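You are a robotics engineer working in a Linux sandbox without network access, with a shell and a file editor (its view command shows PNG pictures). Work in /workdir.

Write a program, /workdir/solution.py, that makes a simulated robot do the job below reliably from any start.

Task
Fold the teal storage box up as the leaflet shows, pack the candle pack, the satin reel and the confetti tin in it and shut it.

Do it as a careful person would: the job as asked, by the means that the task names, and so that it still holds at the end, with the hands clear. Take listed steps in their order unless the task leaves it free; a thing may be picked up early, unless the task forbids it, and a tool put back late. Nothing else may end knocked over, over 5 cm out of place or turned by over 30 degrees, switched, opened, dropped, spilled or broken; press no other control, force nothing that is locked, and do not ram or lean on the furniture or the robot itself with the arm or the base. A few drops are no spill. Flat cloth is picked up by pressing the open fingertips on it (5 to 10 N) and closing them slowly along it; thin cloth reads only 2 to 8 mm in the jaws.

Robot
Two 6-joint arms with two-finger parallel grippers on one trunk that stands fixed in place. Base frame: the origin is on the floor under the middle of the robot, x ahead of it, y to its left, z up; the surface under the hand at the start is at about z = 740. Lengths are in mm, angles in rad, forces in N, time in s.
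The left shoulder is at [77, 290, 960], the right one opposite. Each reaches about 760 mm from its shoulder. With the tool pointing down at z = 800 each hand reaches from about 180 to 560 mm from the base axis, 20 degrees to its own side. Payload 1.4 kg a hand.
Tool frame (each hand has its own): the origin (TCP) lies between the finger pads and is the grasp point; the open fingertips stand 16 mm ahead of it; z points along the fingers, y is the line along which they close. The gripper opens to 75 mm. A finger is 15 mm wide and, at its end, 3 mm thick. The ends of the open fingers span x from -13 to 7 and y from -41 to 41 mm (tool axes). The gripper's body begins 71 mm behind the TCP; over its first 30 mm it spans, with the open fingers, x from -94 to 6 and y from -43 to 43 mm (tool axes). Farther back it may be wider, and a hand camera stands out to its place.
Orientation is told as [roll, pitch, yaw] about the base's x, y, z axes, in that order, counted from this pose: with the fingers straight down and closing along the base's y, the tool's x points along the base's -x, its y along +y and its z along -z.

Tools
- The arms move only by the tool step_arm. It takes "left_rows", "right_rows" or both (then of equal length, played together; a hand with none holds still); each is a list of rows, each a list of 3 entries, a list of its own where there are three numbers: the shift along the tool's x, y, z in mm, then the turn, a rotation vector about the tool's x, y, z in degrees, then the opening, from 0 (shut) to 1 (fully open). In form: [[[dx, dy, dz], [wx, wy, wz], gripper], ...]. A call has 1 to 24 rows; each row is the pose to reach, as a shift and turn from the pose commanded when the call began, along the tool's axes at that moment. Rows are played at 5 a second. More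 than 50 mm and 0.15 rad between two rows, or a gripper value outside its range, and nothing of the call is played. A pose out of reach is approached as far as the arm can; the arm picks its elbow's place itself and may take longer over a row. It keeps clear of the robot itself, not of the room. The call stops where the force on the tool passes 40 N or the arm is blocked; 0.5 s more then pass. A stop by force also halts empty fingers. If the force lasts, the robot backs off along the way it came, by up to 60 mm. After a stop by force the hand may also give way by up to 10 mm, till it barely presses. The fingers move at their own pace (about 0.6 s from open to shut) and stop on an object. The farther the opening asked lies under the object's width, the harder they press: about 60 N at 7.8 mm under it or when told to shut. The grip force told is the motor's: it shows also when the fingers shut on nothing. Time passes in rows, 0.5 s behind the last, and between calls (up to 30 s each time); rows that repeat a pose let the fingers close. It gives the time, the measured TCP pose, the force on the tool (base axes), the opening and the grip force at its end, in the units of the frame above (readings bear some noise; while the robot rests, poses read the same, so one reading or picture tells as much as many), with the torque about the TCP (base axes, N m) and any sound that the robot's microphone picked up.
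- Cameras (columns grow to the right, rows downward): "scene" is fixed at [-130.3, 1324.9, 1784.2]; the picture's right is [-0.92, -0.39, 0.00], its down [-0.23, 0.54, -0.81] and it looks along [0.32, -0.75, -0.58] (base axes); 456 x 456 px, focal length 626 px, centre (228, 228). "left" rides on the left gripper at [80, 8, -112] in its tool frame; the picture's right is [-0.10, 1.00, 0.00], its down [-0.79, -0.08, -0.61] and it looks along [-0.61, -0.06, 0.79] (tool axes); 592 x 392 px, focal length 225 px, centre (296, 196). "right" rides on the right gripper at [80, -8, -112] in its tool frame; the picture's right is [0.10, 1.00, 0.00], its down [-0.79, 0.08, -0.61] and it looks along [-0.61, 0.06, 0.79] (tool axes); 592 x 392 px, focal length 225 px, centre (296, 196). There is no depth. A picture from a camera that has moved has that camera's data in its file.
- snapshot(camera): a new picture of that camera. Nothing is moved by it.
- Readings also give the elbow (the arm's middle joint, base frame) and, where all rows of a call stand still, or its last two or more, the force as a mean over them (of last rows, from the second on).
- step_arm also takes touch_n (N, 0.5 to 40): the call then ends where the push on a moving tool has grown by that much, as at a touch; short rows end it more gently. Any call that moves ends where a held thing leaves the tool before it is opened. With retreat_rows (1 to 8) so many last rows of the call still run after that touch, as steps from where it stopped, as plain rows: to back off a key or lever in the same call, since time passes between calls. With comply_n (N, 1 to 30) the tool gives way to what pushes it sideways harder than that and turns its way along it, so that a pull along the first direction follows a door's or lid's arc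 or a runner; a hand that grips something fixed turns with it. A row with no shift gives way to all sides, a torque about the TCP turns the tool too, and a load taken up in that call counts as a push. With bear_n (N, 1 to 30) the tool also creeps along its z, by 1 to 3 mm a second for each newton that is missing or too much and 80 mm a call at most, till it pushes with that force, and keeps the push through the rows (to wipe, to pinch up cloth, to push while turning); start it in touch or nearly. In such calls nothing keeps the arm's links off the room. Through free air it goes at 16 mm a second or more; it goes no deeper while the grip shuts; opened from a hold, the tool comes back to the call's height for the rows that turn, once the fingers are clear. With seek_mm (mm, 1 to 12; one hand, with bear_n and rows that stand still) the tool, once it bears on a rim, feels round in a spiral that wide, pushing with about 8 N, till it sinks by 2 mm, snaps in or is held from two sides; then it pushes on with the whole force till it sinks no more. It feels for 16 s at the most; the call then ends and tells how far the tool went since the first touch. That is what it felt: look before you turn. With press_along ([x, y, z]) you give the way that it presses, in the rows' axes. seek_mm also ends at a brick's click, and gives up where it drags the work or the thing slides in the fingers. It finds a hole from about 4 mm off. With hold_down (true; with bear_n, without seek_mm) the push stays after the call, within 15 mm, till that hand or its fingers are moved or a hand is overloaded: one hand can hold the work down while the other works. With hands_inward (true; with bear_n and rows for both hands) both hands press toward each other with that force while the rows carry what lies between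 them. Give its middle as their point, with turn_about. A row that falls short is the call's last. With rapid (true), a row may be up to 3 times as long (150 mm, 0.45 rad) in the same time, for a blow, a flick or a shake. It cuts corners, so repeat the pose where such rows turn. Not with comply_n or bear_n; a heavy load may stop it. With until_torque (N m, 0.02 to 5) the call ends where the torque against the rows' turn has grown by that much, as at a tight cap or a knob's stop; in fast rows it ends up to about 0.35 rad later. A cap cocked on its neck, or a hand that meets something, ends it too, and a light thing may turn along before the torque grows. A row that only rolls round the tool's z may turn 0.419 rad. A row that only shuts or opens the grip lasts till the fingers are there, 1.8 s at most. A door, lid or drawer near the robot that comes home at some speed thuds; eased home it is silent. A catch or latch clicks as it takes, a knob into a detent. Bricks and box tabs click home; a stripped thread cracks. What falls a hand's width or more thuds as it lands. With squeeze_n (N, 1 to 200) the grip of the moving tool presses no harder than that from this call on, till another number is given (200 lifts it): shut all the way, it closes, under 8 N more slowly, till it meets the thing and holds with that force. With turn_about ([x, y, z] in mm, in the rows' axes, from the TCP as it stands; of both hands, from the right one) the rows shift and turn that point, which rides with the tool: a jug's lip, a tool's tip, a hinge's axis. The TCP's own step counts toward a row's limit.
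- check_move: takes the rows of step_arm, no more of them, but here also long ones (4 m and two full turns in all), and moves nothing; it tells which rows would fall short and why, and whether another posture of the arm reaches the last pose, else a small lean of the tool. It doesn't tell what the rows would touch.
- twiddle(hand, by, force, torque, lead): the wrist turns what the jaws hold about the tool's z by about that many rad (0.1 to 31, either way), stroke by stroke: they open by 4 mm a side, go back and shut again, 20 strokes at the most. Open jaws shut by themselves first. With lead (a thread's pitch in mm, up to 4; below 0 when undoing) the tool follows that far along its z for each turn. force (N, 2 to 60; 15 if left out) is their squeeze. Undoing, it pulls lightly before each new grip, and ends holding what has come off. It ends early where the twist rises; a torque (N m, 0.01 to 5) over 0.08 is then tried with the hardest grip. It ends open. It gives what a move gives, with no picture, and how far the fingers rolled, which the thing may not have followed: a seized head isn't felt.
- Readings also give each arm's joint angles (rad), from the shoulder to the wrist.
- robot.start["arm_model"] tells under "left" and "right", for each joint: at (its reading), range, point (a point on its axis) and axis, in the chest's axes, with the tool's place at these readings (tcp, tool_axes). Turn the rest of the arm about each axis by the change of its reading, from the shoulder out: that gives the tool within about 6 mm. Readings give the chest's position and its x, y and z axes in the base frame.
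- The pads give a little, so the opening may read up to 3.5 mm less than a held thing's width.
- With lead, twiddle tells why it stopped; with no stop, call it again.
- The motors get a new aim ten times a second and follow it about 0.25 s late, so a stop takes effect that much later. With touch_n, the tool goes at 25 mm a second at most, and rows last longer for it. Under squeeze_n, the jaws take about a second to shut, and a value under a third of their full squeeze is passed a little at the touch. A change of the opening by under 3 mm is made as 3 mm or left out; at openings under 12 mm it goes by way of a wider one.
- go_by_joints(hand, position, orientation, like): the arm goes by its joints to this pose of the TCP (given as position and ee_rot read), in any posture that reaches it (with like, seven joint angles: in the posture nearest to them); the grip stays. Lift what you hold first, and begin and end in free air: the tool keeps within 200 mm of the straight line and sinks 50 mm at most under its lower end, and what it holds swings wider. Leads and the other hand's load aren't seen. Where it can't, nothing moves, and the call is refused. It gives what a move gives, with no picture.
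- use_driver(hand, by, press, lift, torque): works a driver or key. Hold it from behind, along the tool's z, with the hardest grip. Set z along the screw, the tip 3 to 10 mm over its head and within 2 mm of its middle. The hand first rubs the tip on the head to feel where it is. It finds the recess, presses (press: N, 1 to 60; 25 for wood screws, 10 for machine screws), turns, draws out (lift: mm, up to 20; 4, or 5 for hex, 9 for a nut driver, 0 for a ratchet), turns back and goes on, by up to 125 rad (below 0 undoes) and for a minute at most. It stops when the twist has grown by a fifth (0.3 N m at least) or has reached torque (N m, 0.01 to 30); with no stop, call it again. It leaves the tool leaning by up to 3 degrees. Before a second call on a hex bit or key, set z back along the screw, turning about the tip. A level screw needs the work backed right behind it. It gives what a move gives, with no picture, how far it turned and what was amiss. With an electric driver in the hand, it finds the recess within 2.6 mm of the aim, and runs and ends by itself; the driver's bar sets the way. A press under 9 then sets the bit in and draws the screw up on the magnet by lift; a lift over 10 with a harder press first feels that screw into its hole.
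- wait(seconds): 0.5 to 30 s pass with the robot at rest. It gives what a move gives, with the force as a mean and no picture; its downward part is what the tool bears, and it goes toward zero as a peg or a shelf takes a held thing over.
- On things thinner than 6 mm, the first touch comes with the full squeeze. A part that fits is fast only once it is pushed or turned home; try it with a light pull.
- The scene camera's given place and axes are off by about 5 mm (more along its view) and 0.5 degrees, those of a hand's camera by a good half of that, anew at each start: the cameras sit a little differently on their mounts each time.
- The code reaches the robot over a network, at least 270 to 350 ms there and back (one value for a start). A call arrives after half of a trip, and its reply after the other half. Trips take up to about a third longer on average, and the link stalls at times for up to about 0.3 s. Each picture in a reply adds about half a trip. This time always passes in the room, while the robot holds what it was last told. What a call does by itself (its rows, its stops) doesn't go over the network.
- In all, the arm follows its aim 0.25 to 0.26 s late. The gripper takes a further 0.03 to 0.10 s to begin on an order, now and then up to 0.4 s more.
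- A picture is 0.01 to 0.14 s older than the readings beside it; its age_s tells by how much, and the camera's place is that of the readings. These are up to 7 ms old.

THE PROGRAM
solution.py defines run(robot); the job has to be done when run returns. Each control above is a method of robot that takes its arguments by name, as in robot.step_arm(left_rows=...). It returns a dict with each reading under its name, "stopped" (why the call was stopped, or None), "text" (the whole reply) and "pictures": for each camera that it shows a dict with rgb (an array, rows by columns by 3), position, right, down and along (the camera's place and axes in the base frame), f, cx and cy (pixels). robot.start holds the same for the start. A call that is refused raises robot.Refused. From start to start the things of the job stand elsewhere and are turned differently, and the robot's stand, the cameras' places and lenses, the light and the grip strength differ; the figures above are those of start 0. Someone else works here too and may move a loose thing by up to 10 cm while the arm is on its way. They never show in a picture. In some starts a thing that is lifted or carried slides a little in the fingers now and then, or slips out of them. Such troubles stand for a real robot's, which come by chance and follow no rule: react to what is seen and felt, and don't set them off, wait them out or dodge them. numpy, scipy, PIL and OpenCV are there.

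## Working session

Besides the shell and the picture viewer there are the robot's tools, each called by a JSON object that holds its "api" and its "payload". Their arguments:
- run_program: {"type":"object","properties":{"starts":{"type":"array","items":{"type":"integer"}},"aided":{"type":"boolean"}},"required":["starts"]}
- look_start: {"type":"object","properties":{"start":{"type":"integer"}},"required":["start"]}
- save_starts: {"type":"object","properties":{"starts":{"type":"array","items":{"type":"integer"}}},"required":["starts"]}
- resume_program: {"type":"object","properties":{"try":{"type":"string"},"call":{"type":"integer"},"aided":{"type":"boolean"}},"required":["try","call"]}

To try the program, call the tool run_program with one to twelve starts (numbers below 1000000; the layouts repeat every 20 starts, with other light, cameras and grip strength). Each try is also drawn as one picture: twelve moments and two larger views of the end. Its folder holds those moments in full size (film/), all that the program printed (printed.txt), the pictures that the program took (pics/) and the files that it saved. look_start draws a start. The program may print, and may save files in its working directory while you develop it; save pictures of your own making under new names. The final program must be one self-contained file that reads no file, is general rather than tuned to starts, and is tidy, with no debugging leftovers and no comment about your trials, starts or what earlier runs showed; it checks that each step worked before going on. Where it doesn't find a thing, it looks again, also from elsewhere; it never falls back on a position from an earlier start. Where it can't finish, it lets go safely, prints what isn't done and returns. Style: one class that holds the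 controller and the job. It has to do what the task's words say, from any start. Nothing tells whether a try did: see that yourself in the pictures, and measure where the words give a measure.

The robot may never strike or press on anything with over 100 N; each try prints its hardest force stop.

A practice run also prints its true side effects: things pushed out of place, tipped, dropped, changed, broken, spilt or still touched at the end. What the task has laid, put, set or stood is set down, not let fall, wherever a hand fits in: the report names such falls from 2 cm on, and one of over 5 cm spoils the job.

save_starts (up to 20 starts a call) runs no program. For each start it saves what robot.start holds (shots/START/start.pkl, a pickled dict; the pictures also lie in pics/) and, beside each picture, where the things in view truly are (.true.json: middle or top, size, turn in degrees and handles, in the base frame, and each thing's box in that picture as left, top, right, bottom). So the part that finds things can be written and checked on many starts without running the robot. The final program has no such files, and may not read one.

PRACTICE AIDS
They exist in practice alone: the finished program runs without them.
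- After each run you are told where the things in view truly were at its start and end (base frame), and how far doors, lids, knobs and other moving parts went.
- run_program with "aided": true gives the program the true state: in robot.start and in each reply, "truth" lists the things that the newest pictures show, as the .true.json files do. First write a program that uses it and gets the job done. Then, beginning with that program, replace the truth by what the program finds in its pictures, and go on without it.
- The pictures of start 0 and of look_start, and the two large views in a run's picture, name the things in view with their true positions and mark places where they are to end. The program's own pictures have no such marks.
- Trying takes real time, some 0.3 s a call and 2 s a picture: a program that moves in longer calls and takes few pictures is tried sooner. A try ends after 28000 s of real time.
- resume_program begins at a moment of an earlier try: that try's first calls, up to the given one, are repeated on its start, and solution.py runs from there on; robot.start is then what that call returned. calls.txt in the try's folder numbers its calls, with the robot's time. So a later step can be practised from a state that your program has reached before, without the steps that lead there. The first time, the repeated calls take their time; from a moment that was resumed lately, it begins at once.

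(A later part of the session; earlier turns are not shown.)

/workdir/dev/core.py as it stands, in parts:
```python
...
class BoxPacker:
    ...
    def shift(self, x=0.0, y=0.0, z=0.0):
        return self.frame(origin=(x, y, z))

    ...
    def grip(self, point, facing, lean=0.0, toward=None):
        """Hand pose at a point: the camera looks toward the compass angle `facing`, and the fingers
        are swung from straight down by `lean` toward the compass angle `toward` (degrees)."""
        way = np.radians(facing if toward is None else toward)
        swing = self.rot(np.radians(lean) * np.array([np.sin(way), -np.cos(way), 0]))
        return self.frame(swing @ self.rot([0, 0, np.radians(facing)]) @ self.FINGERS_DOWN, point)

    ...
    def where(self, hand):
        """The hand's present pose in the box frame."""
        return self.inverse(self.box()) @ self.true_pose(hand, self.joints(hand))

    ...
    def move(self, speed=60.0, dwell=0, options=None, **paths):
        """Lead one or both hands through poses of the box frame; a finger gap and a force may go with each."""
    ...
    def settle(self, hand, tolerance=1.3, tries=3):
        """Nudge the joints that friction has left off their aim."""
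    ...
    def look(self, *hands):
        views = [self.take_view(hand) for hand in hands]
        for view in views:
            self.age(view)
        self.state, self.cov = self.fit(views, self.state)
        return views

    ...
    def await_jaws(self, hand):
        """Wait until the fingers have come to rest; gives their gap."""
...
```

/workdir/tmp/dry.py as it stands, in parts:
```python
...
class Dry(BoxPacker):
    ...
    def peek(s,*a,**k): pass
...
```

{"api": "resume_program", "payload": {"try": "044_start0", "call": 63, "aided": true}}

```text
start 0: the program ran to its end; ended at 220 s after 66 calls; force stops 0; side effects: box front is still touched; box right inner is still touched; picture: runs/045_start0/film.png
truly, at the start (base frame, mm): teal storage box middle [388.0, 138.0, 741.0], turned -102.0 degrees; candle pack middle [543.0, -152.0, 753.0], turned -80.0 degrees; teal storage box inside top [392.0, 137.0, 743.0], turned -102.0 degrees; satin reel middle [448.0, -162.0, 754.0], turned -93.0 degrees; confetti tin middle [369.0, -172.0, 754.0], turned -73.0 degrees; parts tray middle [463.0, -161.0, 745.0], turned -83.0 degrees; teal storage box front wall middle [303.0, 156.0, 741.0], turned to 0.0 degrees (shut 90.0, open 0.0); teal storage box right inner wall middle [347.0, -49.0, 741.0], turned to 0.0 degrees (shut 90.0, open 0.0); teal storage box right front ear middle [280.0, 44.0, 741.0], turned to -0.0 degrees (shut 90.0, open 0.0); teal storage box right wall top middle [354.0, -17.0, 741.0], turned to 0.0 degrees (shut 90.0, open 0.0); teal storage box right outer wall middle [361.0, 16.0, 741.0], turned to -0.0 degrees (shut 90.0, open 0.0); teal storage box left front ear middle [329.0, 268.0, 741.0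], turned to -0.0 degrees (shut 90.0, open 0.0); teal storage box right back ear middle [447.0, 7.0, 741.0], turned to 0.0 degrees (shut 90.0, open 0.0); teal storage box back wall middle [473.0, 119.0, 741.0], turned to -0.0 degrees (shut 90.0, open 0.0); teal storage box left outer wall middle [414.0, 259.0, 741.0], turned to -0.0 degrees (shut 90.0, open 0.0); teal storage box left wall top middle [421.0, 292.0, 741.0], turned to 0.0 degrees (shut 90.0, open 0.0)
truly, at the end (base frame, mm): teal storage box middle [386.0, 161.0, 742.0], turned -90.0 degrees; candle pack middle [543.0, -152.0, 753.0], turned -80.0 degrees; teal storage box inside top [390.0, 161.0, 743.0], turned -90.0 degrees; satin reel middle [448.0, -162.0, 754.0], turned -93.0 degrees; confetti tin middle [369.0, -172.0, 754.0], turned -73.0 degrees; teal storage box right inner wall middle [386.0, 76.0, 806.0], turned to 74.7 degrees (shut 90.0, open 0.0); teal storage box right wall top middle [386.0, 45.0, 802.0], turned to 34.9 degrees (shut 90.0, open 0.0); teal storage box right front ear middle [355.0, 70.0, 770.0], turned to 88.7 degrees (shut 90.0, open 0.0); teal storage box front wall middle [330.0, 161.0, 772.0], turned to 91.8 degrees (shut 90.0, open 0.0); teal storage box right outer wall middle [386.0, 56.0, 770.0], turned to 67.9 degrees (shut 90.0, open 0.0); teal storage box left front ear middle [331.0, 275.0, 771.0], turned to 0.2 degrees (shut 90.0, open 0.0); teal storage box right back ear middle [425.0, 68.0, 776.0], turned to 83.5 degrees (shut 90.0, open 0.0); teal storage box left outer wall middle [386.0, 285.0, 742.0], turned to 0.7 degrees (shut 90.0, open 0.0); teal storage box right lid wing middle [469.0, 56.0, 855.0], turned to 0.6 degrees (shut 90.0, open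 0.0); teal storage box left wall top middle [386.0, 318.0, 742.0], turned to 1.2 degrees (shut 90.0, open 0.0); teal storage box back wall middle [449.0, 160.0, 771.0], turned to 77.0 degrees (shut 90.0, open 0.0)
truly, parts that move: teal storage box front wall turns from 90 (shut) to 0 (open) degrees: 0 at the start, 0 to 92.3 on the way, 91.8 at the end; teal storage box right inner wall turns from 90 (shut) to 0 (open) degrees: 0 at the start, 0 to 117.8 on the way, 74.7 at the end; teal storage box right front ear turns from 90 (shut) to 0 (open) degrees: -0 at the start, -0 to 149.6 on the way, 88.7 at the end; teal storage box right wall top turns from 90 (shut) to 0 (open) degrees: 0 at the start, 0 to 63.6 on the way, 34.9 at the end; teal storage box right outer wall turns from 90 (shut) to 0 (open) degrees: -0 at the start, -0 to 90.5 on the way, 67.9 at the end; teal storage box left front ear turns from 90 (shut) to 0 (open) degrees: -0 at the start, -0 to 0.4 on the way, 0.2 at the end; teal storage box right back ear turns from 90 (shut) to 0 (open) degrees: 0 at the start, -4.5 to 144.9 on the way, 83.5 at the end; teal storage box back wall turns from 90 (shut) to 0 (open) degrees: -0 at the start, -0 to 137.7 on the way, 77 at the end
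```

```bash
cd /workdir && ./L 0 | sed -E 's/\| l \[[^|]*//' | cut -c1-200
```

```text
/workdir/runs/045_start0
[69]  box 386,158,741 y-91 t0 B=78 F=60 Lbe=-1 Li=1 Lt=1 | r [274.1 -17.1 129.5] off[-1.1  0.  -0.5] F[-1  3 -2] g75.0
[73] jaws l [-44.8 -68.6  33.8] off[ 0.2  1.  -0. ] F[ 0 -3  2] g2.4
[81] pushed box 387,156,741 y-90 t0 B=75 F=88 Lbe=-1 Lt=1 Rbe=1 Rfe=149 | r [ 59.3 -33.6  29.6] off[-2.9 -8.2 -0.2] F[ 3 -1  1] g0.0
[90] pushed box 386,157,741 y-90 t0 B=73 F=88 Lt=1 Rbe=144 Rfe=86 | r [61.4 41.4 42.3] off[0.7 7.3 6.7] F[ 4 -2  1] g0.0
[103] under box 385,161,742 y-90 t0 B=73 F=92 Lt=1 Rbe=83 Rfe=86 Ri=5 Ro=10 Rt=6 | r [201.1   0.3  14.6] off[ 0.2 -2.2 -1.4] F[ 2 -2  3] g0.0
[106] up box 385,160,742 y-90 t0 B=73 F=92 Lt=1 Rbe=91 Rfe=90 Ri=12 Ro=90 Rt=14 | r [101.   -4.4  77.2] off[ 2.8 -0.4  1.7] F[ 4 -3  3] g68.9
[109] step box 385,160,741 y-90 t0 B=73 F=92 Lt=1 Rbe=95 Rfe=90 Ri=12 Ro=90 Rt=50 | r [71.1 -4.5 65.3] off[-1.3 -0.5  5.3] F[ 6 -4  2] g68.9
[112] step box 385,161,741 y-90 t0 B=73 F=92 Lt=1 Rbe=100 Rfe=90 Ri=26 Ro=90 Rt=63 | r [68.  -3.9 52.8] off[-1.3  0.1  5.2] F[ 8 -5  4] g62.3
[115] step box 385,161,741 y-90 t0 B=73 F=91 Lt=1 Rbe=96 Rfe=92 Ri=64 Ro=90 Rt=52 | r [70.5 -3.1 42.7] off[-1.6  0.9  5.6] F[ 6 -5  4] g49.9
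[116] !! ['stopped in row 3 (right hand): the held thing left the tool; the commanded pose is now the measured one']
[118] step box 386,161,742 y-90 t0 B=73 F=91 Lt=1 Rbe=93 Rfe=92 Ri=94 Ro=90 Rt=41 | r [75.7 -2.8 40.1] off[-2.8  1.2 12.8] F[1 0 1] g36.3
[121] step box 386,161,742 y-90 t0 B=74 F=91 Lt=1 Rbe=89 Rfe=89 Ri=110 Ro=89 Rt=37 | r [81.4 -2.6 38. ] off[-4.1  1.4 17. ] F[ 7 -6  7] g26.8
[124] jaws r [86.3 -0.7 38.6] off[-3.7  3.3 18.6] F[-3  0  7] g17.4
[126] shut box 386,161,741 y-90 t0 B=76 F=91 Lt=1 Rbe=89 Rfe=89 Ri=117 Ro=89 Rt=44 | r [86.3 -0.7 38.6] off[-3.7  3.3 18.6] F[-3  0  7] g17.4
[129] open box 386,161,742 y-90 t0 B=77 F=91 Lt=1 Rbe=83 Rfe=88 Ri=74 Ro=68 Rt=34 | r [ 91.6 -15.4  72.8] off[ 4.3  1.2 -7.9] F[-1  2 -1] g40.0
[129] end 218.4 cpu 4
```

```bash
cd /workdir && cat >> parts/70_sides.py <<'E'

    def clamp_ears(self):
        """Pinch the tips of both right ears and push them down to the floor: one hand then keeps both walls upright."""
        def at(y, z):
            return self.grip((91, y, z), 90, 38)

        self.move(140, right=[(self.shift(50) @ at(-10, 100), 44), at(-10, 75)])
        self.look("left", "right")
        self.move(50, 1, right=at(14, 25))
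        self.look("left", "right")
        self.move(30, right=at(14, 25))
        self.settle("right")
        self.move(60, 3, {"squeeze_n": 6}, right=(at(14, 25), 0))
        self.await_jaws("right")
        self.peek("left", "right", tag="pinched")
        self.move(25, 2, right=(at(8, 10), 0, np.array([0, -2, -10.0])))
        self.peek("left", "right", tag="down")
        self.move(25, 3, {"squeeze_n": 200}, right=(self.where("right"), 0, np.array([0, 0, -8.0])))
        self.peek("left", "right", tag="tight")
E
./D "d.peek('left','right'); d.clamp_ears(); d.let_go('left'); d.peek('left','right')" 045 94
```

```text
clamp_ears:move(60, 3, {"squeeze_n": 6 r j5 58@0 pl 69 tb 53 pan 1 Rfe/fing@1 arm 49
pause:play({hand: [(self.aim[hand r j5 58@0 pl 69 tb 53 pan 1 Rfe/fing@0 arm 49
clamp_ears:move(25, 2, right=(at(8, 10 r j5 59@0 pl 29 tb 38 pan -1 Rfe/fing@3 arm 18
clamp_ears:move(25, 3, {"squeeze_n": 2 r j5 60@1 pl 36 tb 38 pan -1 Rfe/fing@0 arm 20
let_go:move(80, **{hand: [(pose, g r j5 60@0 pl 43 tb 38 pan -1 Rfe/fing@0 arm 19
```

```bash
cd /workdir && ls && wc -l parts/*.py dev/*.py && cat parts/00_head.py parts/10_geom.py parts/20_arm.py
```

```text
B
D
L
build.py
dev
parts
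pics
runs
shots
show.py
solution.py
start0
tmp
    60 parts/00_head.py
    45 parts/10_geom.py
   162 parts/20_arm.py
   100 parts/30_blank.py
   192 parts/40_see.py
    43 parts/45_lens.py
   115 parts/50_hold.py
    91 parts/60_walls.py
    86 parts/70_sides.py
    58 dev/base0.py
    10 dev/common.py
   894 dev/core.py
     8 dev/e1.py
    27 dev/e2.py
    91 dev/harness.py
     6 dev/hooks.py
   110 dev/model0.py
  2098 total
"""Fold the teal mailer box, pack the three goods in it and shut it.

Lengths are in mm. A hand's pose is that of the point midway between its fingertips. The box frame has
its origin under the middle of the base, x to the right, y toward the lid and z up.
"""
import re

import cv2
import numpy as np
from scipy.spatial.transform import Rotation


class BoxPacker:
    """The controller and the job."""

    HANDS = ("left", "right")
    SIDE = {"left": -1, "right": 1}
    JOINTS = [0, 1, 3, 4, 5, 6]
    FINGERS_DOWN = np.diag([-1.0, 1.0, -1.0])
    TIP = 16.0
    FULL_GAP = 75.0
    TABLE = 740.0
    CARD = 2.8
    # Torque of a crease (N mm) per mm of its length and degree that it would spring back.
    CREASE_STIFFNESS = 0.023
    # Cross-sections of a finger: place along it, reach of its sloping back, thickness.
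    FINGER = ((0, -5, 1.8), (-29, -24, 6.8), (-68, -50, 24), (-82, -62, 25))
    # Stretches of a finger's outline as its camera sees it: ends, number of samples, outward side.
    FINGER_OUTLINE = (((6, 2.3, -4), (6.5, 6.3, -25), 8, (0, 1, 0)), ((6.5, 9.1, -34), (6.5, 20.1, -60), 8, (0, 1, 0)),
                      ((5.2, 0.3, -1.2), (5.2, 1.3, -1.2), 3, (0, 0, 1)), ((-10, 0, -8), (-32, 0, -39), 8, (0, -1, 0)))
    # How far friction lets each joint trail its command (rad); refined while moving.
    STICTION = (0.0035, 0.012, 0.007, 0.0075, 0.0075, 0.006)
    STIFFNESS = np.array([75, 75, 75, 11, 10, 10]) * 1000.0

    # The estimated state: per arm its mounting, joint zeros, camera mount and a local remainder,
    # then the pose of the box and its crease angles.
    ARM_STATE = {"left": slice(0, 24), "right": slice(24, 48)}
    BOX_STATE = slice(48, 54)
    CREASE_STATE = 53
    ARM_SIGMA = [10, 10, 6, .006, .015, .003, .015, .015, .015, .05, .05, .06,
                 3, 3, 4, .005, .005, .005, 1, 1, 1, .003, .003, .003]

    def __init__(self, robot):
        self.robot = robot
        self.reading = robot.start
        self.build_arms(robot.start)
        self.build_blank()
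        self.state = np.zeros(self.CREASE_STATE + len(self.panels))
        self.cov = np.diag(np.square(self.ARM_SIGMA * 2 + [0] * (len(self.state) - 48))).astype(float)
        self.gap = {h: self.FULL_GAP for h in self.HANDS}
        self.commanded = {h: self.read_pose(h) for h in self.HANDS}
        self.aim = {h: self.joints(h) for h in self.HANDS}
        self.push = {h: np.zeros(3) for h in self.HANDS}
        self.drag = {h: np.zeros(6) for h in self.HANDS}
        self.stiction = {h: np.array(self.STICTION) for h in self.HANDS}
        self.droop = {h: np.zeros(6) for h in self.HANDS}
        self.seen_at = {h: self.joints(h) for h in self.HANDS}
        self.holding = {}
        self.sounds = []

    # ------------------------------------------------------------------ geometry

    @staticmethod
    def rot(vector):
        return cv2.Rodrigues(np.array(vector, float))[0]

    @staticmethod
    def rotvec(matrix):
        return Rotation.from_matrix(matrix[:3, :3]).as_rotvec()

    @staticmethod
    def frame(axes=np.eye(3), origin=(0, 0, 0)):
        pose = np.eye(4)
        pose[:3, :3], pose[:3, 3] = axes, origin
        return pose

    def inverse(self, pose):
        return self.frame(pose[:3, :3].T, -pose[:3, :3].T @ pose[:3, 3])

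    def about(self, vector, point):
        axes = self.rot(vector)
        return self.frame(axes, point - axes @ point)

    def shift(self, x=0.0, y=0.0, z=0.0):
        return self.frame(origin=(x, y, z))

    @staticmethod
    def apply(pose, points):
        return np.asarray(points, float) @ pose[:3, :3].T + pose[:3, 3]

    def twist(self, start, end):
        """Shift and turn, in the outer axes, that take one pose to another."""
        return np.r_[end[:3, 3] - start[:3, 3], self.rotvec(end[:3, :3] @ start[:3, :3].T)]

    def between(self, start, end, part):
        step = self.twist(start, end) * part
        return self.frame(self.rot(step[3:]) @ start[:3, :3], start[:3, 3] + step[:3])

    def grip(self, point, facing, lean=0.0, toward=None):
        """Hand pose at a point: the camera looks toward the compass angle `facing`, and the fingers
        are swung from straight down by `lean` toward the compass angle `toward` (degrees)."""
        way = np.radians(facing if toward is None else toward)
        swing = self.rot(np.radians(lean) * np.array([np.sin(way), -np.cos(way), 0]))
        return self.frame(swing @ self.rot([0, 0, np.radians(facing)]) @ self.FINGERS_DOWN, point)

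    # ------------------------------------------------------------------ arms

    def build_arms(self, start):
        self.chain, self.mount = {}, {}
        chest = self.frame(np.array(start["chest axes"]).T, start["chest position"])
        for hand in self.HANDS:
            model = start["arm_model"][hand]
            axes = np.array(model["axis"])[self.JOINTS] @ chest[:3, :3].T
            tool = Rotation.from_matrix(chest[:3, :3] @ np.array(model["tool_axes"]).T).as_matrix()
            self.chain[hand] = {
                "at": np.array(model["at"])[self.JOINTS],
                "range": np.array(model["range"])[self.JOINTS],
                "points": self.apply(chest, model["point"])[self.JOINTS],
                "axes": axes / np.linalg.norm(axes, axis=1, keepdims=True),
                "tip": self.frame(tool, self.apply(chest, model["tcp"])) @ self.shift(z=self.TIP)}
            self.mount[hand] = self.inverse(self.read_pose(hand)) @ self.told_camera(start["pictures"][hand])

    def read_pose(self, hand):
        axes = Rotation.from_euler("xyz", self.reading[hand + "_ee_rot"]).as_matrix() @ self.FINGERS_DOWN
        return self.frame(axes, self.reading[hand + "_position"]) @ self.shift(z=self.TIP)

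    def links(self, hand, joints):
        """The hand's pose as the motors tell it, and the points and axes of the joints."""
        chain, pose = self.chain[hand], np.eye(4)
        points, axes = np.empty((6, 3)), np.empty((6, 3))
        for i in range(6):
            points[i], axes[i] = self.apply(pose, chain["points"][i]), pose[:3, :3] @ chain["axes"][i]
            pose = pose @ self.about(chain["axes"][i] * (joints[i] - chain["at"][i]), chain["points"][i])
        return pose @ chain["tip"], points, axes

    def solve_joints(self, hand, goal, joints, margin=0.0):
        """Joint angles for a pose as the motors tell it, and how far they miss it."""
        weights = np.array([1, 1, 1, 200, 200, 200.0])
        low, high = self.chain[hand]["range"].T
        for _ in range(25):
            pose, points, axes = self.links(hand, joints)
            error = self.twist(pose, goal) * weights
            if np.linalg.norm(error) < 0.05:
                break
            jac = np.vstack([np.cross(axes, pose[:3, 3] - points).T, axes.T]) * weights[:, None]
            step = np.linalg.solve(jac.T @ jac + 20 * np.eye(6), jac.T @ error)
            joints = np.clip(joints + step * min(1, 0.5 / np.abs(step).max()), low + margin, high - margin)
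        return joints, np.linalg.norm(error)

    def joints(self, hand):
        told = np.array(self.reading[hand + "_joint angles"])[self.JOINTS]
        return self.solve_joints(hand, self.read_pose(hand), told)[0]

    def true_pose(self, hand, joints, errors=None):
        """Where the hand truly is at these joint readings, by the arm's estimated errors."""
        errors = self.state[self.ARM_STATE[hand]] if errors is None else errors
        pose = self.about(errors[3:6], self.chain[hand]["points"][0]) @ self.links(hand, joints + errors[6:12])[0]
        return self.frame(self.rot(errors[21:24]) @ pose[:3, :3], pose[:3, 3] + errors[:3] + errors[18:21])

    def reach(self, hand, pose, joints=None):
        """Joint readings that truly put the hand at a pose of the box frame, and the miss."""
        errors, pose = self.state[self.ARM_STATE[hand]], self.box() @ pose
        pose = self.frame(self.rot(-errors[21:24]) @ pose[:3, :3], pose[:3, 3] - errors[:3] - errors[18:21])
        pose = self.about(-errors[3:6], self.chain[hand]["points"][0]) @ pose
        joints = self.aim[hand] if joints is None else joints
        joints, miss = self.solve_joints(hand, pose, joints + errors[6:12], margin=-0.15)
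        low, high = self.chain[hand]["range"].T
        allowed = np.clip(joints - errors[6:12], low + 0.03, high - 0.03)
        return allowed, miss + 200 * np.abs(allowed + errors[6:12] - joints).sum()

    def where(self, hand):
        """The hand's present pose in the box frame."""
        return self.inverse(self.box()) @ self.true_pose(hand, self.joints(hand))

    def aimed(self, hand):
        """The pose in the box frame that the hand was last sent to."""
        return self.inverse(self.box()) @ self.true_pose(hand, self.aim[hand])

    def yielding(self, hand, joints, force):
        """How far the joints give way when the fingertips push with a force of the box frame."""
        pose, points, axes = self.links(hand, joints)
        return np.cross(axes, pose[:3, 3] - points) @ (self.box()[:3, :3] @ force) / self.STIFFNESS

    def play(self, tracks, **options):
        """Play lists of (joint angles, finger gap, force), leading each joint by its friction and load."""
        orders = []
        for row in zip(*tracks.values()):
            order = {}
            for hand, (joints, gap, force) in zip(tracks, row):
                self.drag[hand] = np.clip(self.drag[hand] + (joints - self.aim[hand]) / 0.002, -1, 1)
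                self.aim[hand], self.gap[hand], self.push[hand] = joints, gap, force
                lead = self.drag[hand] * self.stiction[hand] + self.droop[hand] + self.yielding(hand, joints, force)
                order[hand] = (self.links(hand, joints + lead)[0], gap)
            orders.append(order)
        while orders:
            orders = orders[self.step(orders[:24], options):]

    def step(self, orders, options):
        """One call of step_arm through commanded poses and gaps; gives how many of them are done."""
        to_tcp, rows, owners = self.shift(z=-self.TIP), {hand + "_rows": [] for hand in orders[0]}, []
        origins = {hand: self.inverse(self.commanded[hand] @ to_tcp) for hand in orders[0]}
        for number, order in enumerate(orders, 1):
            steps = [np.linalg.norm(self.twist(self.commanded[h], order[h][0]).reshape(2, 3), axis=1) for h in order]
            count = int(np.max(np.divide(steps, (46, 0.145)))) + 1
            if len(owners) + count > 24:
                break
            owners += [number] * count
            for hand, (pose, gap) in order.items():
                for part in np.arange(1, count + 1) / count:
                    row = origins[hand] @ self.between(self.commanded[hand], pose, part) @ to_tcp
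                    rows[hand + "_rows"].append([row[:3, 3].tolist(), np.degrees(self.rotvec(row)).tolist(),
                                                 float(np.clip(gap / self.FULL_GAP, 0, 1))])
                self.commanded[hand] = pose
        self.reading = self.robot.step_arm(**rows, **options)
        trouble = self.reading["stopped"] or ("out of reach" in self.reading["text"] and "out of reach")
        if not trouble:
            return owners[-1]
        self.commanded.update({hand: self.read_pose(hand) for hand in origins})
        if "left the tool" in trouble:
            row = re.search(r"row (\d+)", trouble)
            return owners[min(int(row[1]), len(owners)) - 1 if row else -1]
        for hand in origins:
            self.aim[hand], self.push[hand] = self.joints(hand), np.zeros(3)
        raise RuntimeError(f"a move fell short: {trouble}")

    def move(self, speed=60.0, dwell=0, options=None, **paths):
        """Lead one or both hands through poses of the box frame; a finger gap and a force may go with each."""
        paths = {h: p if isinstance(p, list) else [p] for h, p in paths.items()}
        last = {h: (self.aimed(h), self.gap[h], self.push[h], self.aim[h]) for h in paths}
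        tracks = {h: [] for h in paths}
        for leg in zip(*paths.values()):
            goals, count = {}, 1
            for hand, goal in zip(paths, leg):
                goal = goal if isinstance(goal, tuple) else (goal,)
                pose, gap, force = goals[hand] = goal + (None, last[hand][1], np.zeros(3))[len(goal):]
                step, strain = self.twist(last[hand][0], pose), np.linalg.norm((force - last[hand][2]) * (1, 1, 0.3))
                length = max(np.linalg.norm(step[:3]) + 3 * strain, abs(gap - last[hand][1]) / 2)
                turn = np.linalg.norm(step[3:]) + 0.02 * strain
                count = max(count, int(np.ceil(max(5 * length / speed, turn / min(0.11, speed / 500)))))
            for hand, (pose, gap, force) in goals.items():
                start, start_gap, start_force, joints = last[hand]
                for part in np.arange(1, count + 1) / count:
                    joints, miss = self.reach(hand, self.between(start, pose, part), joints)
                    if miss > 3:
                        raise RuntimeError(f"the {hand} hand cannot reach {pose[:3, 3].round()}")
                    tracks[hand].append((joints, start_gap + part * (gap - start_gap), start_force + part * (force - start_force)))
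                last[hand] = (pose, gap, np.array(force, float), joints)
        self.play({h: t + t[-1:] * dwell for h, t in tracks.items()}, **(options or {}))

    def learn_friction(self, hand):
        """After a move through free air, adapt the lead to how far the joints stopped short."""
        short = np.clip(self.aim[hand] - self.joints(hand), -0.008, 0.008) * (np.abs(self.drag[hand]) == 1)
        self.stiction[hand] = np.clip(self.stiction[hand] + 0.12 * short * self.drag[hand], 0.002, 0.025)
        self.droop[hand] = self.droop[hand] + 0.12 * short

    def settle(self, hand, tolerance=1.3, tries=3):
        """Nudge the joints that friction has left off their aim."""
        for _ in range(tries):
            if np.linalg.norm(self.twist(self.where(hand), self.aimed(hand))[:3]) < tolerance:
                return
            short = self.aim[hand] - self.joints(hand)
            self.drag[hand] = np.where(np.abs(short) > 0.003, np.sign(short), self.drag[hand])
            droop = self.droop[hand]
            self.droop[hand] = droop + 0.5 * short
            self.play({hand: [(self.aim[hand], self.gap[hand], self.push[hand])]})
            self.droop[hand] = droop
```

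```bash
cd /workdir && cat parts/30_blank.py parts/40_see.py
```

```text
    # ------------------------------------------------------------------ the blank

    def build_blank(self):
        """Panels as (parent, outward direction, distance of the crease, outline), and points on their edges."""
        def mirrored(outline):
            return [(-x, y) for x, y in outline[::-1]]

        def whole(half):
            return half + mirrored(half)

        def arc(x, y, radius, start, end):
            return [(x + radius * np.cos(a), y + radius * np.sin(a)) for a in np.radians(np.linspace(start, end, 5))]

        ear = [(90, 59.8), (141, 59.8), (145, 63.8), (145, 100), (119, 114.2), (90, 116)]
        self.panels = {
            "base": (None, None, None, whole([(93.5, -56.5), (93.5, 56.5)])),
            "front": ("base", (0, -1), 56.5, whole(arc(0, -117.3, 11, 90, 0) + [(90, -117.3), (90, -56.5)])),
            "back": ("base", (0, 1), 56.5, whole([(90, 56.5), (90, 117.7)])),
            "lid": ("back", (0, 1), 117.7, whole([(82, 117.7), (82, 228)])),
            "tuck": ("lid", (0, 1), 228, whole([(78.6, 228)] + arc(58, 263.6, 20.6, 0, 90)))}
        sides = {
            "front ear": ("front", 90, [(x, -y) for x, y in ear[::-1]]),
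            "back ear": ("back", 90, ear),
            "outer": ("base", 93.5, [(93.5, -58), (154.5, -58), (154.5, 58), (93.5, 58)]),
            "top": ("outer", 154.5, [(154.5, -54.5), (161.3, -54.3), (161.3, 54.3), (154.5, 54.5)]),
            "inner": ("top", 161.3, [(161.3, -54.3), (223.2, -51), (223.2, 51), (161.3, 54.3)]),
            "wing": ("lid", 82, [(82, 120.5), (92, 122.7), (105, 129.2), (118, 141.3), (129, 155.6),
                                 (136.6, 169), (136.6, 204), (82, 223)])}
        for side, sign in (("right ", 1), ("left ", -1)):
            for name, (parent, crease, outline) in sides.items():
                self.panels[side + name] = (side + parent if parent in sides else parent, (sign, 0), crease,
                                            outline if sign > 0 else mirrored(outline))
        self.index = {name: i for i, name in enumerate(self.panels)}
        self.carried = np.eye(len(self.panels), dtype=bool)
        self.plan = np.full((900, 1000), -1, np.int8)
        self.hinge_axes, self.hinge_points = np.zeros((2, len(self.panels), 3))
        for i, (parent, outward, crease, outline) in enumerate(self.panels.values()):
            cv2.fillPoly(self.plan, [np.round((np.array(outline) + (250, 140)) * 32).astype(np.int32)], i, shift=4)
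            if parent:
                self.carried[i] |= self.carried[self.index[parent]]
                self.hinge_axes[i, :2], self.hinge_points[i, :2] = (outward[1], -outward[0]), np.multiply(outward, crease)
        loops = [(i, panel[3], False) for i, panel in enumerate(self.panels.values())]
        for x in (-87.6, 87.6):
            for y in (-30, 30):
                loops.append((0, [(x - 2.4, y - 11.7), (x - 2.4, y + 11.7), (x + 2.4, y + 11.7), (x + 2.4, y - 11.7)], True))
        rim = []
        for owner, outline, is_slot in loops:
            for start, end in zip(np.array(outline), np.roll(outline, -1, axis=0)):
                length = np.linalg.norm(end - start)
                count = int(length / 4)
                for part in (np.arange(count) + 0.5) / max(count, 1):
                    point, normal = start + part * (end - start), (end - start)[::-1] * (1, -1) / length
                    beyond = -1 if is_slot else self.panel_at(point + 0.8 * normal)
                    if beyond < owner:
                        rim.append([*point, *normal, owner, beyond])
        rim = np.array(rim)
        self.rim_points, self.rim_normals = rim[:, :2], rim[:, 2:4]
        self.rim_owner, self.rim_beyond = rim[:, 4].astype(int), rim[:, 5].astype(int)

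    def panel_at(self, points):
        columns = np.clip(np.round((points[..., 0] + 250) * 2), 0, 999).astype(int)
        rows = np.clip(np.round((points[..., 1] + 140) * 2), 0, 899).astype(int)
        return self.plan[rows, columns]

    def box(self, state=None):
        place = (self.state if state is None else state)[self.BOX_STATE]
        return self.frame(self.rot([place[3], place[4], 0]) @ self.rot([0, 0, place[5]]), place[:3])

    def angle(self, name):
        return np.degrees(self.state[self.CREASE_STATE + self.index[name]])

    def panel_frames(self, state=None):
        """For each panel, the move from the flat blank's middle plane to its place in the box frame."""
        angles = (self.state if state is None else state)[self.CREASE_STATE:]
        frames = [self.shift(z=self.CARD / 2)]
        for i, panel in list(enumerate(self.panels.values()))[1:]:
            frames.append(frames[self.index[panel[0]]] @ self.about(self.hinge_axes[i] * angles[i], self.hinge_points[i]))
        return np.array(frames)

    def visible_rim(self, frames, eye):
        """Edge points that show from an eye: their numbers, places, outward normals and tangents."""
        axes = frames[self.rim_owner, :3, :3]
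        points = np.einsum("nij,nj->ni", axes[:, :, :2], self.rim_points) + frames[self.rim_owner, :3, 3]
        normals = np.einsum("nij,nj->ni", axes[:, :, :2], self.rim_normals)
        tangents = np.cross(axes[:, :, 2], normals)
        views = (eye - points) / np.linalg.norm(eye - points, axis=1, keepdims=True)
        facing = (views * axes[:, :, 2]).sum(1)
        across = np.cross(tangents, views)
        across *= (np.sign((across * normals).sum(1)) / (np.linalg.norm(across, axis=1) + 1e-9))[:, None]
        onward = np.einsum("nij,nj->ni", frames[self.rim_beyond, :3, :2], self.rim_normals)
        cut = self.rim_beyond < 0
        shown = (np.abs(facing) > 0.12) & (cut | ((onward * across).sum(1) < -0.1))
        points = points + np.where(cut[:, None], axes[:, :, 2] * np.sign(facing)[:, None], across) * self.CARD / 2
        for i, frame in enumerate(frames):
            local_eye, local = (eye - frame[:3, 3]) @ frame[:3, :3], (points - frame[:3, 3]) @ frame[:3, :3]
            behind = np.flatnonzero(shown & (local[:, 2] * local_eye[2] < 0) & (self.rim_owner != i) & (self.rim_beyond != i))
            hits = local_eye + (local[behind] - local_eye) * (local_eye[2] / (local_eye[2] - local[behind, 2:]))
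            shown[behind[self.panel_at(hits) == i]] = False
        return np.flatnonzero(shown), points[shown], across[shown], tangents[shown]

    # ------------------------------------------------------------------ seeing

    def told_camera(self, picture):
        axes = np.array([picture["right"], picture["down"], picture["along"]]).T
        return self.frame(Rotation.from_matrix(axes).as_matrix(), picture["position"])

    def lens(self, hand, errors=None):
        """The camera's true pose on its hand."""
        errors = self.state[self.ARM_STATE[hand]] if errors is None else errors
        mount = self.mount[hand]
        return self.frame(self.rot(errors[15:18]) @ mount[:3, :3], mount[:3, 3] + errors[12:15])

    def camera(self, view, errors=None):
        return self.true_pose(view["hand"], view["joints"], errors) @ self.lens(view["hand"], errors)

    @staticmethod
    def project(view, points):
        return points[..., :2] / np.maximum(points[..., 2:], 1.0) * view["f"] + (view["cx"] - 0.5, view["cy"] - 0.5)

    def hand_solids(self, gap, margin=0.0):
        """Corner points of convex solids that make up a hand, in its own frame."""
        solids = []
        for sign in (-1, 1):
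            for pair in zip(self.FINGER, self.FINGER[1:]):
                solids.append([(x, sign * y, z + margin * (z == 0)) for z, back, thick in pair
                               for x in (back - margin, 6.5 + margin) for y in (gap / 2 - margin, gap / 2 + thick + margin)])
        solids.append([(x, y, z) for x in (-94, 6.5 + margin) for y in (-45 - margin, 45 + margin) for z in (-76 + margin, -100)])
        solids.append([(x, y, z) for x in (-78, -10) for y in (-34, 34) for z in (-100, -230)])
        return np.array(solids, float)

    def take_view(self, hand, picture=None):
        """A hand camera's picture with its tealness and a mask of where the hands hide the scene."""
        view = dict(picture or self.robot.snapshot(camera=hand)["pictures"][hand], hand=hand)
        told = self.told_camera(view) @ self.inverse(self.mount[hand])
        view["joints"] = self.solve_joints(hand, told, self.joints(hand))[0]
        red, green, blue = cv2.split(cv2.GaussianBlur(view["rgb"].astype(np.float32), (0, 0), 0.7))
        view["teal"] = np.minimum((green + blue) / 2, green * 1.04) - red
        view["purity"] = view["teal"] / (green + 12) * (blue < 1.25 * green + 4)
        view["hidden"] = np.zeros(red.shape, np.float32)
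        to_camera = self.inverse(self.camera(view))
        for other in self.HANDS:
            pose = self.inverse(self.lens(hand)) if other == hand else to_camera @ self.true_pose(other, self.joints(other))
            for solid in self.apply(pose, self.hand_solids(self.reading[other + "_finger_gap"], 2.5)):
                if solid[:, 2].max() > 20 and (other == hand or solid[:, 2].min() > 5):
                    corners = self.project(view, solid[solid[:, 2] > 5])
                    cv2.fillConvexPoly(view["hidden"], cv2.convexHull(corners.round().astype(np.int32)), 1.0)
        view["hidden"][int(1.6 * view["cy"]):, int(0.45 * view["cx"]):int(1.55 * view["cx"])] = 1
        return view

    def edge_model(self, view, state):
        """The edge points that a view should show in a state, with their pixels and outward directions."""
        frames = self.panel_frames(state)
        eye = self.inverse(self.box(state)) @ self.camera(view, state[self.ARM_STATE[view["hand"]]])
        numbers, points, across, tangents = self.visible_rim(frames, eye[:3, 3])
        to_camera = self.inverse(eye)
        local = self.apply(to_camera, points)
        pixels = self.project(view, local)
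        keep = (local[:, 2] > 25) & (np.abs(pixels - (view["cx"], view["cy"])) < (view["cx"] - 3, view["cy"] - 3)).all(1)
        keep[keep] = view["hidden"][pixels[keep, 1].astype(int), pixels[keep, 0].astype(int)] == 0
        pixels, local = pixels[keep], local[keep]
        normals = (self.project(view, local + tangents[keep] @ eye[:3, :3]) - pixels)[:, ::-1] * (1, -1)
        normals /= np.linalg.norm(normals, axis=1, keepdims=True) + 1e-9
        outward = ((self.project(view, local + across[keep] @ eye[:3, :3]) - pixels) * normals).sum(1)
        return {"numbers": numbers[keep], "points": points[keep], "local": local, "pixels": pixels,
                "normals": normals * np.sign(outward)[:, None], "scale": np.abs(outward), "frames": frames, "eye": eye}

    @staticmethod
    def find_edges(view, model, windows):
        """Along each normal, the offset of the likeliest step down from teal, and whether there is one."""
        count = len(model["pixels"])
        if not count:
            return np.zeros(0), np.zeros(0, bool)
        windows = np.broadcast_to(windows, count)[:, None]
        half = np.ceil(windows.max()) + 2.5
        offsets = np.arange(-half, half + 0.1, 0.5)
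        grid = (model["pixels"][:, None] + model["normals"][:, None] * offsets[:, None]).astype(np.float32)
        teal, purity, hidden = (cv2.remap(view[key], grid, None, cv2.INTER_LINEAR, borderValue=border)
                                for key, border in (("teal", 0), ("purity", 0), ("hidden", 1)))
        offsets, slope = offsets[4:-4], teal[:, 2:-6] - teal[:, 6:-2]
        drop = (teal[:, 1:-7] - np.minimum(teal[:, 6:-2], teal[:, 7:-1])) / np.maximum(teal[:, 1:-7], 18)
        valid = (purity[:, :-8] > 0.22) & (hidden[:, :-8] + hidden[:, 8:] == 0) & (drop > 0.35) & (np.abs(offsets) <= windows)
        valid[:, 1:-1] &= (slope[:, 1:-1] >= slope[:, 2:]) & (slope[:, 1:-1] >= slope[:, :-2])
        merit = valid * np.minimum(drop, 0.7) * np.exp(-0.8 * (offsets / windows) ** 2)
        best, rows = np.clip(merit.argmax(1), 1, len(offsets) - 2), np.arange(count)
        before, at, after = slope[rows, best - 1], slope[rows, best], slope[rows, best + 1]
        return offsets[best] + 0.25 * np.clip((before - after) / (before - 2 * at + after + 1e-6), -1, 1), merit[rows, best] > 0

    def edge_jacobian(self, view, state, model):
        """How each edge point moves along its normal in the picture with each part of the state."""
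        local, normals, arm = model["local"], model["normals"], self.ARM_STATE[view["hand"]]
        pull = np.c_[normals, -(normals * local[:, :2]).sum(1) / local[:, 2]] * view["f"] / local[:, 2:]
        camera, box = self.camera(view, state[arm]), self.box(state)
        if "twists" not in view:
            view["twists"] = np.array([self.twist(camera, self.camera(view, state[arm] + step)) / 1e-5
                                       for step in np.eye(24) * 1e-5]).T
        jac = np.zeros((len(local), len(state)))
        in_room, in_box = pull @ camera[:3, :3].T, pull @ model["eye"][:3, :3].T
        jac[:, arm] = -np.c_[in_room, np.cross(local @ camera[:3, :3].T, in_room)] @ view["twists"]
        jac[:, self.BOX_STATE] = np.c_[in_room, np.cross(model["points"] @ box[:3, :3].T, in_room)]
        for i, frame in list(enumerate(model["frames"]))[1:]:
            moved = self.carried[self.rim_owner[model["numbers"]], i]
            lever = model["points"][moved] - self.apply(frame, self.hinge_points[i])
            jac[moved, self.CREASE_STATE + i] = np.cross(lever, in_box[moved]) @ frame[:3, :3] @ self.hinge_axes[i]
        return jac

    def fit(self, views, state, widths=(24, 16, 10, 6, 4, 3, 2, 2)):
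        """Pull a state onto the edges seen, held by the present estimate; gives it and its covariance."""
        cov = self.cov
        for width in widths:
            parts = []
            for view in views:
                model = self.edge_model(view, state)
                jac = self.edge_jacobian(view, state, model)
                slack = 1.2 + 0.6 * model["scale"]
                windows = np.maximum(np.minimum(2.5 * np.sqrt(((jac @ self.cov) * jac).sum(1)) + slack, width), slack)
                offsets, found = self.find_edges(view, model, windows)
                parts.append(np.c_[jac, offsets, windows, np.hypot(1.0, 1.2 * model["scale"])][found])
            parts = np.vstack(parts)
            jac, (offsets, windows, sigmas) = parts[:, :-3], parts[:, -3:].T
            offsets = offsets + jac @ (state - self.state)
            change = state - self.state
            for spread in (1.0, 0.6, 0.4, 0.4):
                weights = 1 / (1 + ((offsets - jac @ change) / (spread * windows)) ** 2) ** 2 / (sigmas ** 2 + (windows / 5) ** 2)
                cov = np.linalg.solve(np.eye(len(state)) + self.cov @ (jac.T * weights) @ jac, self.cov)
                change = cov @ (jac.T * weights) @ offsets
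            state = self.state + change
        return state, (cov + cov.T) / 2

    def support(self, view, state=None, panels=None, slack=1.5):
        """How many of the edge points due in a view are found there, and how many are due."""
        model = self.edge_model(view, self.state if state is None else state)
        found = self.find_edges(view, model, slack + 0.5 * model["scale"])[1]
        if panels:
            found = found[np.isin(self.rim_owner[model["numbers"]], [self.index[p] for p in panels])]
        return int(found.sum()), len(found)

    def age(self, view):
        """The local part of an arm's error fades as the arm moves on."""
        hand = view["hand"]
        kept = 0.9 * np.exp(-np.linalg.norm(view["joints"] - self.seen_at[hand]) / 0.3)
        local = np.arange(self.ARM_STATE[hand].stop - 6, self.ARM_STATE[hand].stop)
        self.state[local] *= kept
        self.cov[local] *= kept
        self.cov[:, local] *= kept
        self.cov[local, local] += (1 - kept ** 2) * np.square(self.ARM_SIGMA[-6:])
        self.seen_at[hand] = view["joints"]

    def expect(self, name, degrees, spread):
        """Start a crease's estimate afresh."""
        i = self.CREASE_STATE + self.index[name]
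        self.cov[i], self.cov[:, i] = 0, 0
        self.state[i], self.cov[i, i] = np.radians(degrees), np.radians(spread) ** 2

    def disturb(self, slide, lift=0.0):
        """Allow that the box has slid or tipped by about so many mm."""
        self.cov[self.BOX_STATE, self.BOX_STATE] += np.diag(np.square([slide, slide, lift, lift / 80, lift / 80, slide / 120]))

    def look(self, *hands):
        views = [self.take_view(hand) for hand in hands]
        for view in views:
            self.age(view)
        self.state, self.cov = self.fit(views, self.state)
        return views

    def overhead(self, view, image, height, cell):
        """An image laid out on a level plane, rows along x from 100 and columns along y from -500."""
        x, y = np.meshgrid(np.arange(100, 800, cell), np.arange(-500, 600, cell), indexing="ij")
        local = self.apply(self.inverse(self.camera(view)), np.stack([x, y, np.full(x.shape, height)], -1))
        return cv2.remap(image, self.project(view, local).astype(np.float32), None, cv2.INTER_LINEAR) * (local[..., 2] > 20)

    def locate_blank(self, view):
        """Search the table for the flat blank's outline and fit it; tells whether it is there."""
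        cell, size = 5.0, 125
        vote = np.where(view["purity"] > 0.25, 1, -1).astype(np.float32) * (1 - view["hidden"])
        table = np.pad(self.overhead(view, vote, self.TABLE + self.CARD, cell), size // 2).astype(np.float32)
        x, y = (np.indices((size, size)) - size // 2) * cell
        best = (-np.inf,)
        for yaw in np.radians(np.arange(-270, 90, 4)):
            shape = self.panel_at(np.stack([x * np.cos(yaw) + y * np.sin(yaw), y * np.cos(yaw) - x * np.sin(yaw)], -1)) >= 0
            shape = shape.astype(np.float32)
            merit = cv2.matchTemplate(table, 2 * shape - cv2.dilate(shape, np.ones((7, 7))), cv2.TM_CCORR)
            _, top, _, (column, row) = cv2.minMaxLoc(merit)
            best = max(best, (top, 100 + row * cell, -500 + column * cell, yaw))
        self.state[self.BOX_STATE] = (best[1], best[2], self.TABLE, 0, 0, best[3])
        self.disturb(20)
        state, cov = self.fit([view], self.state)
        found, due = self.support(view, state)
        if found < max(80, 0.5 * due):
            return False
        self.state, self.cov = state, cov
        return True
```

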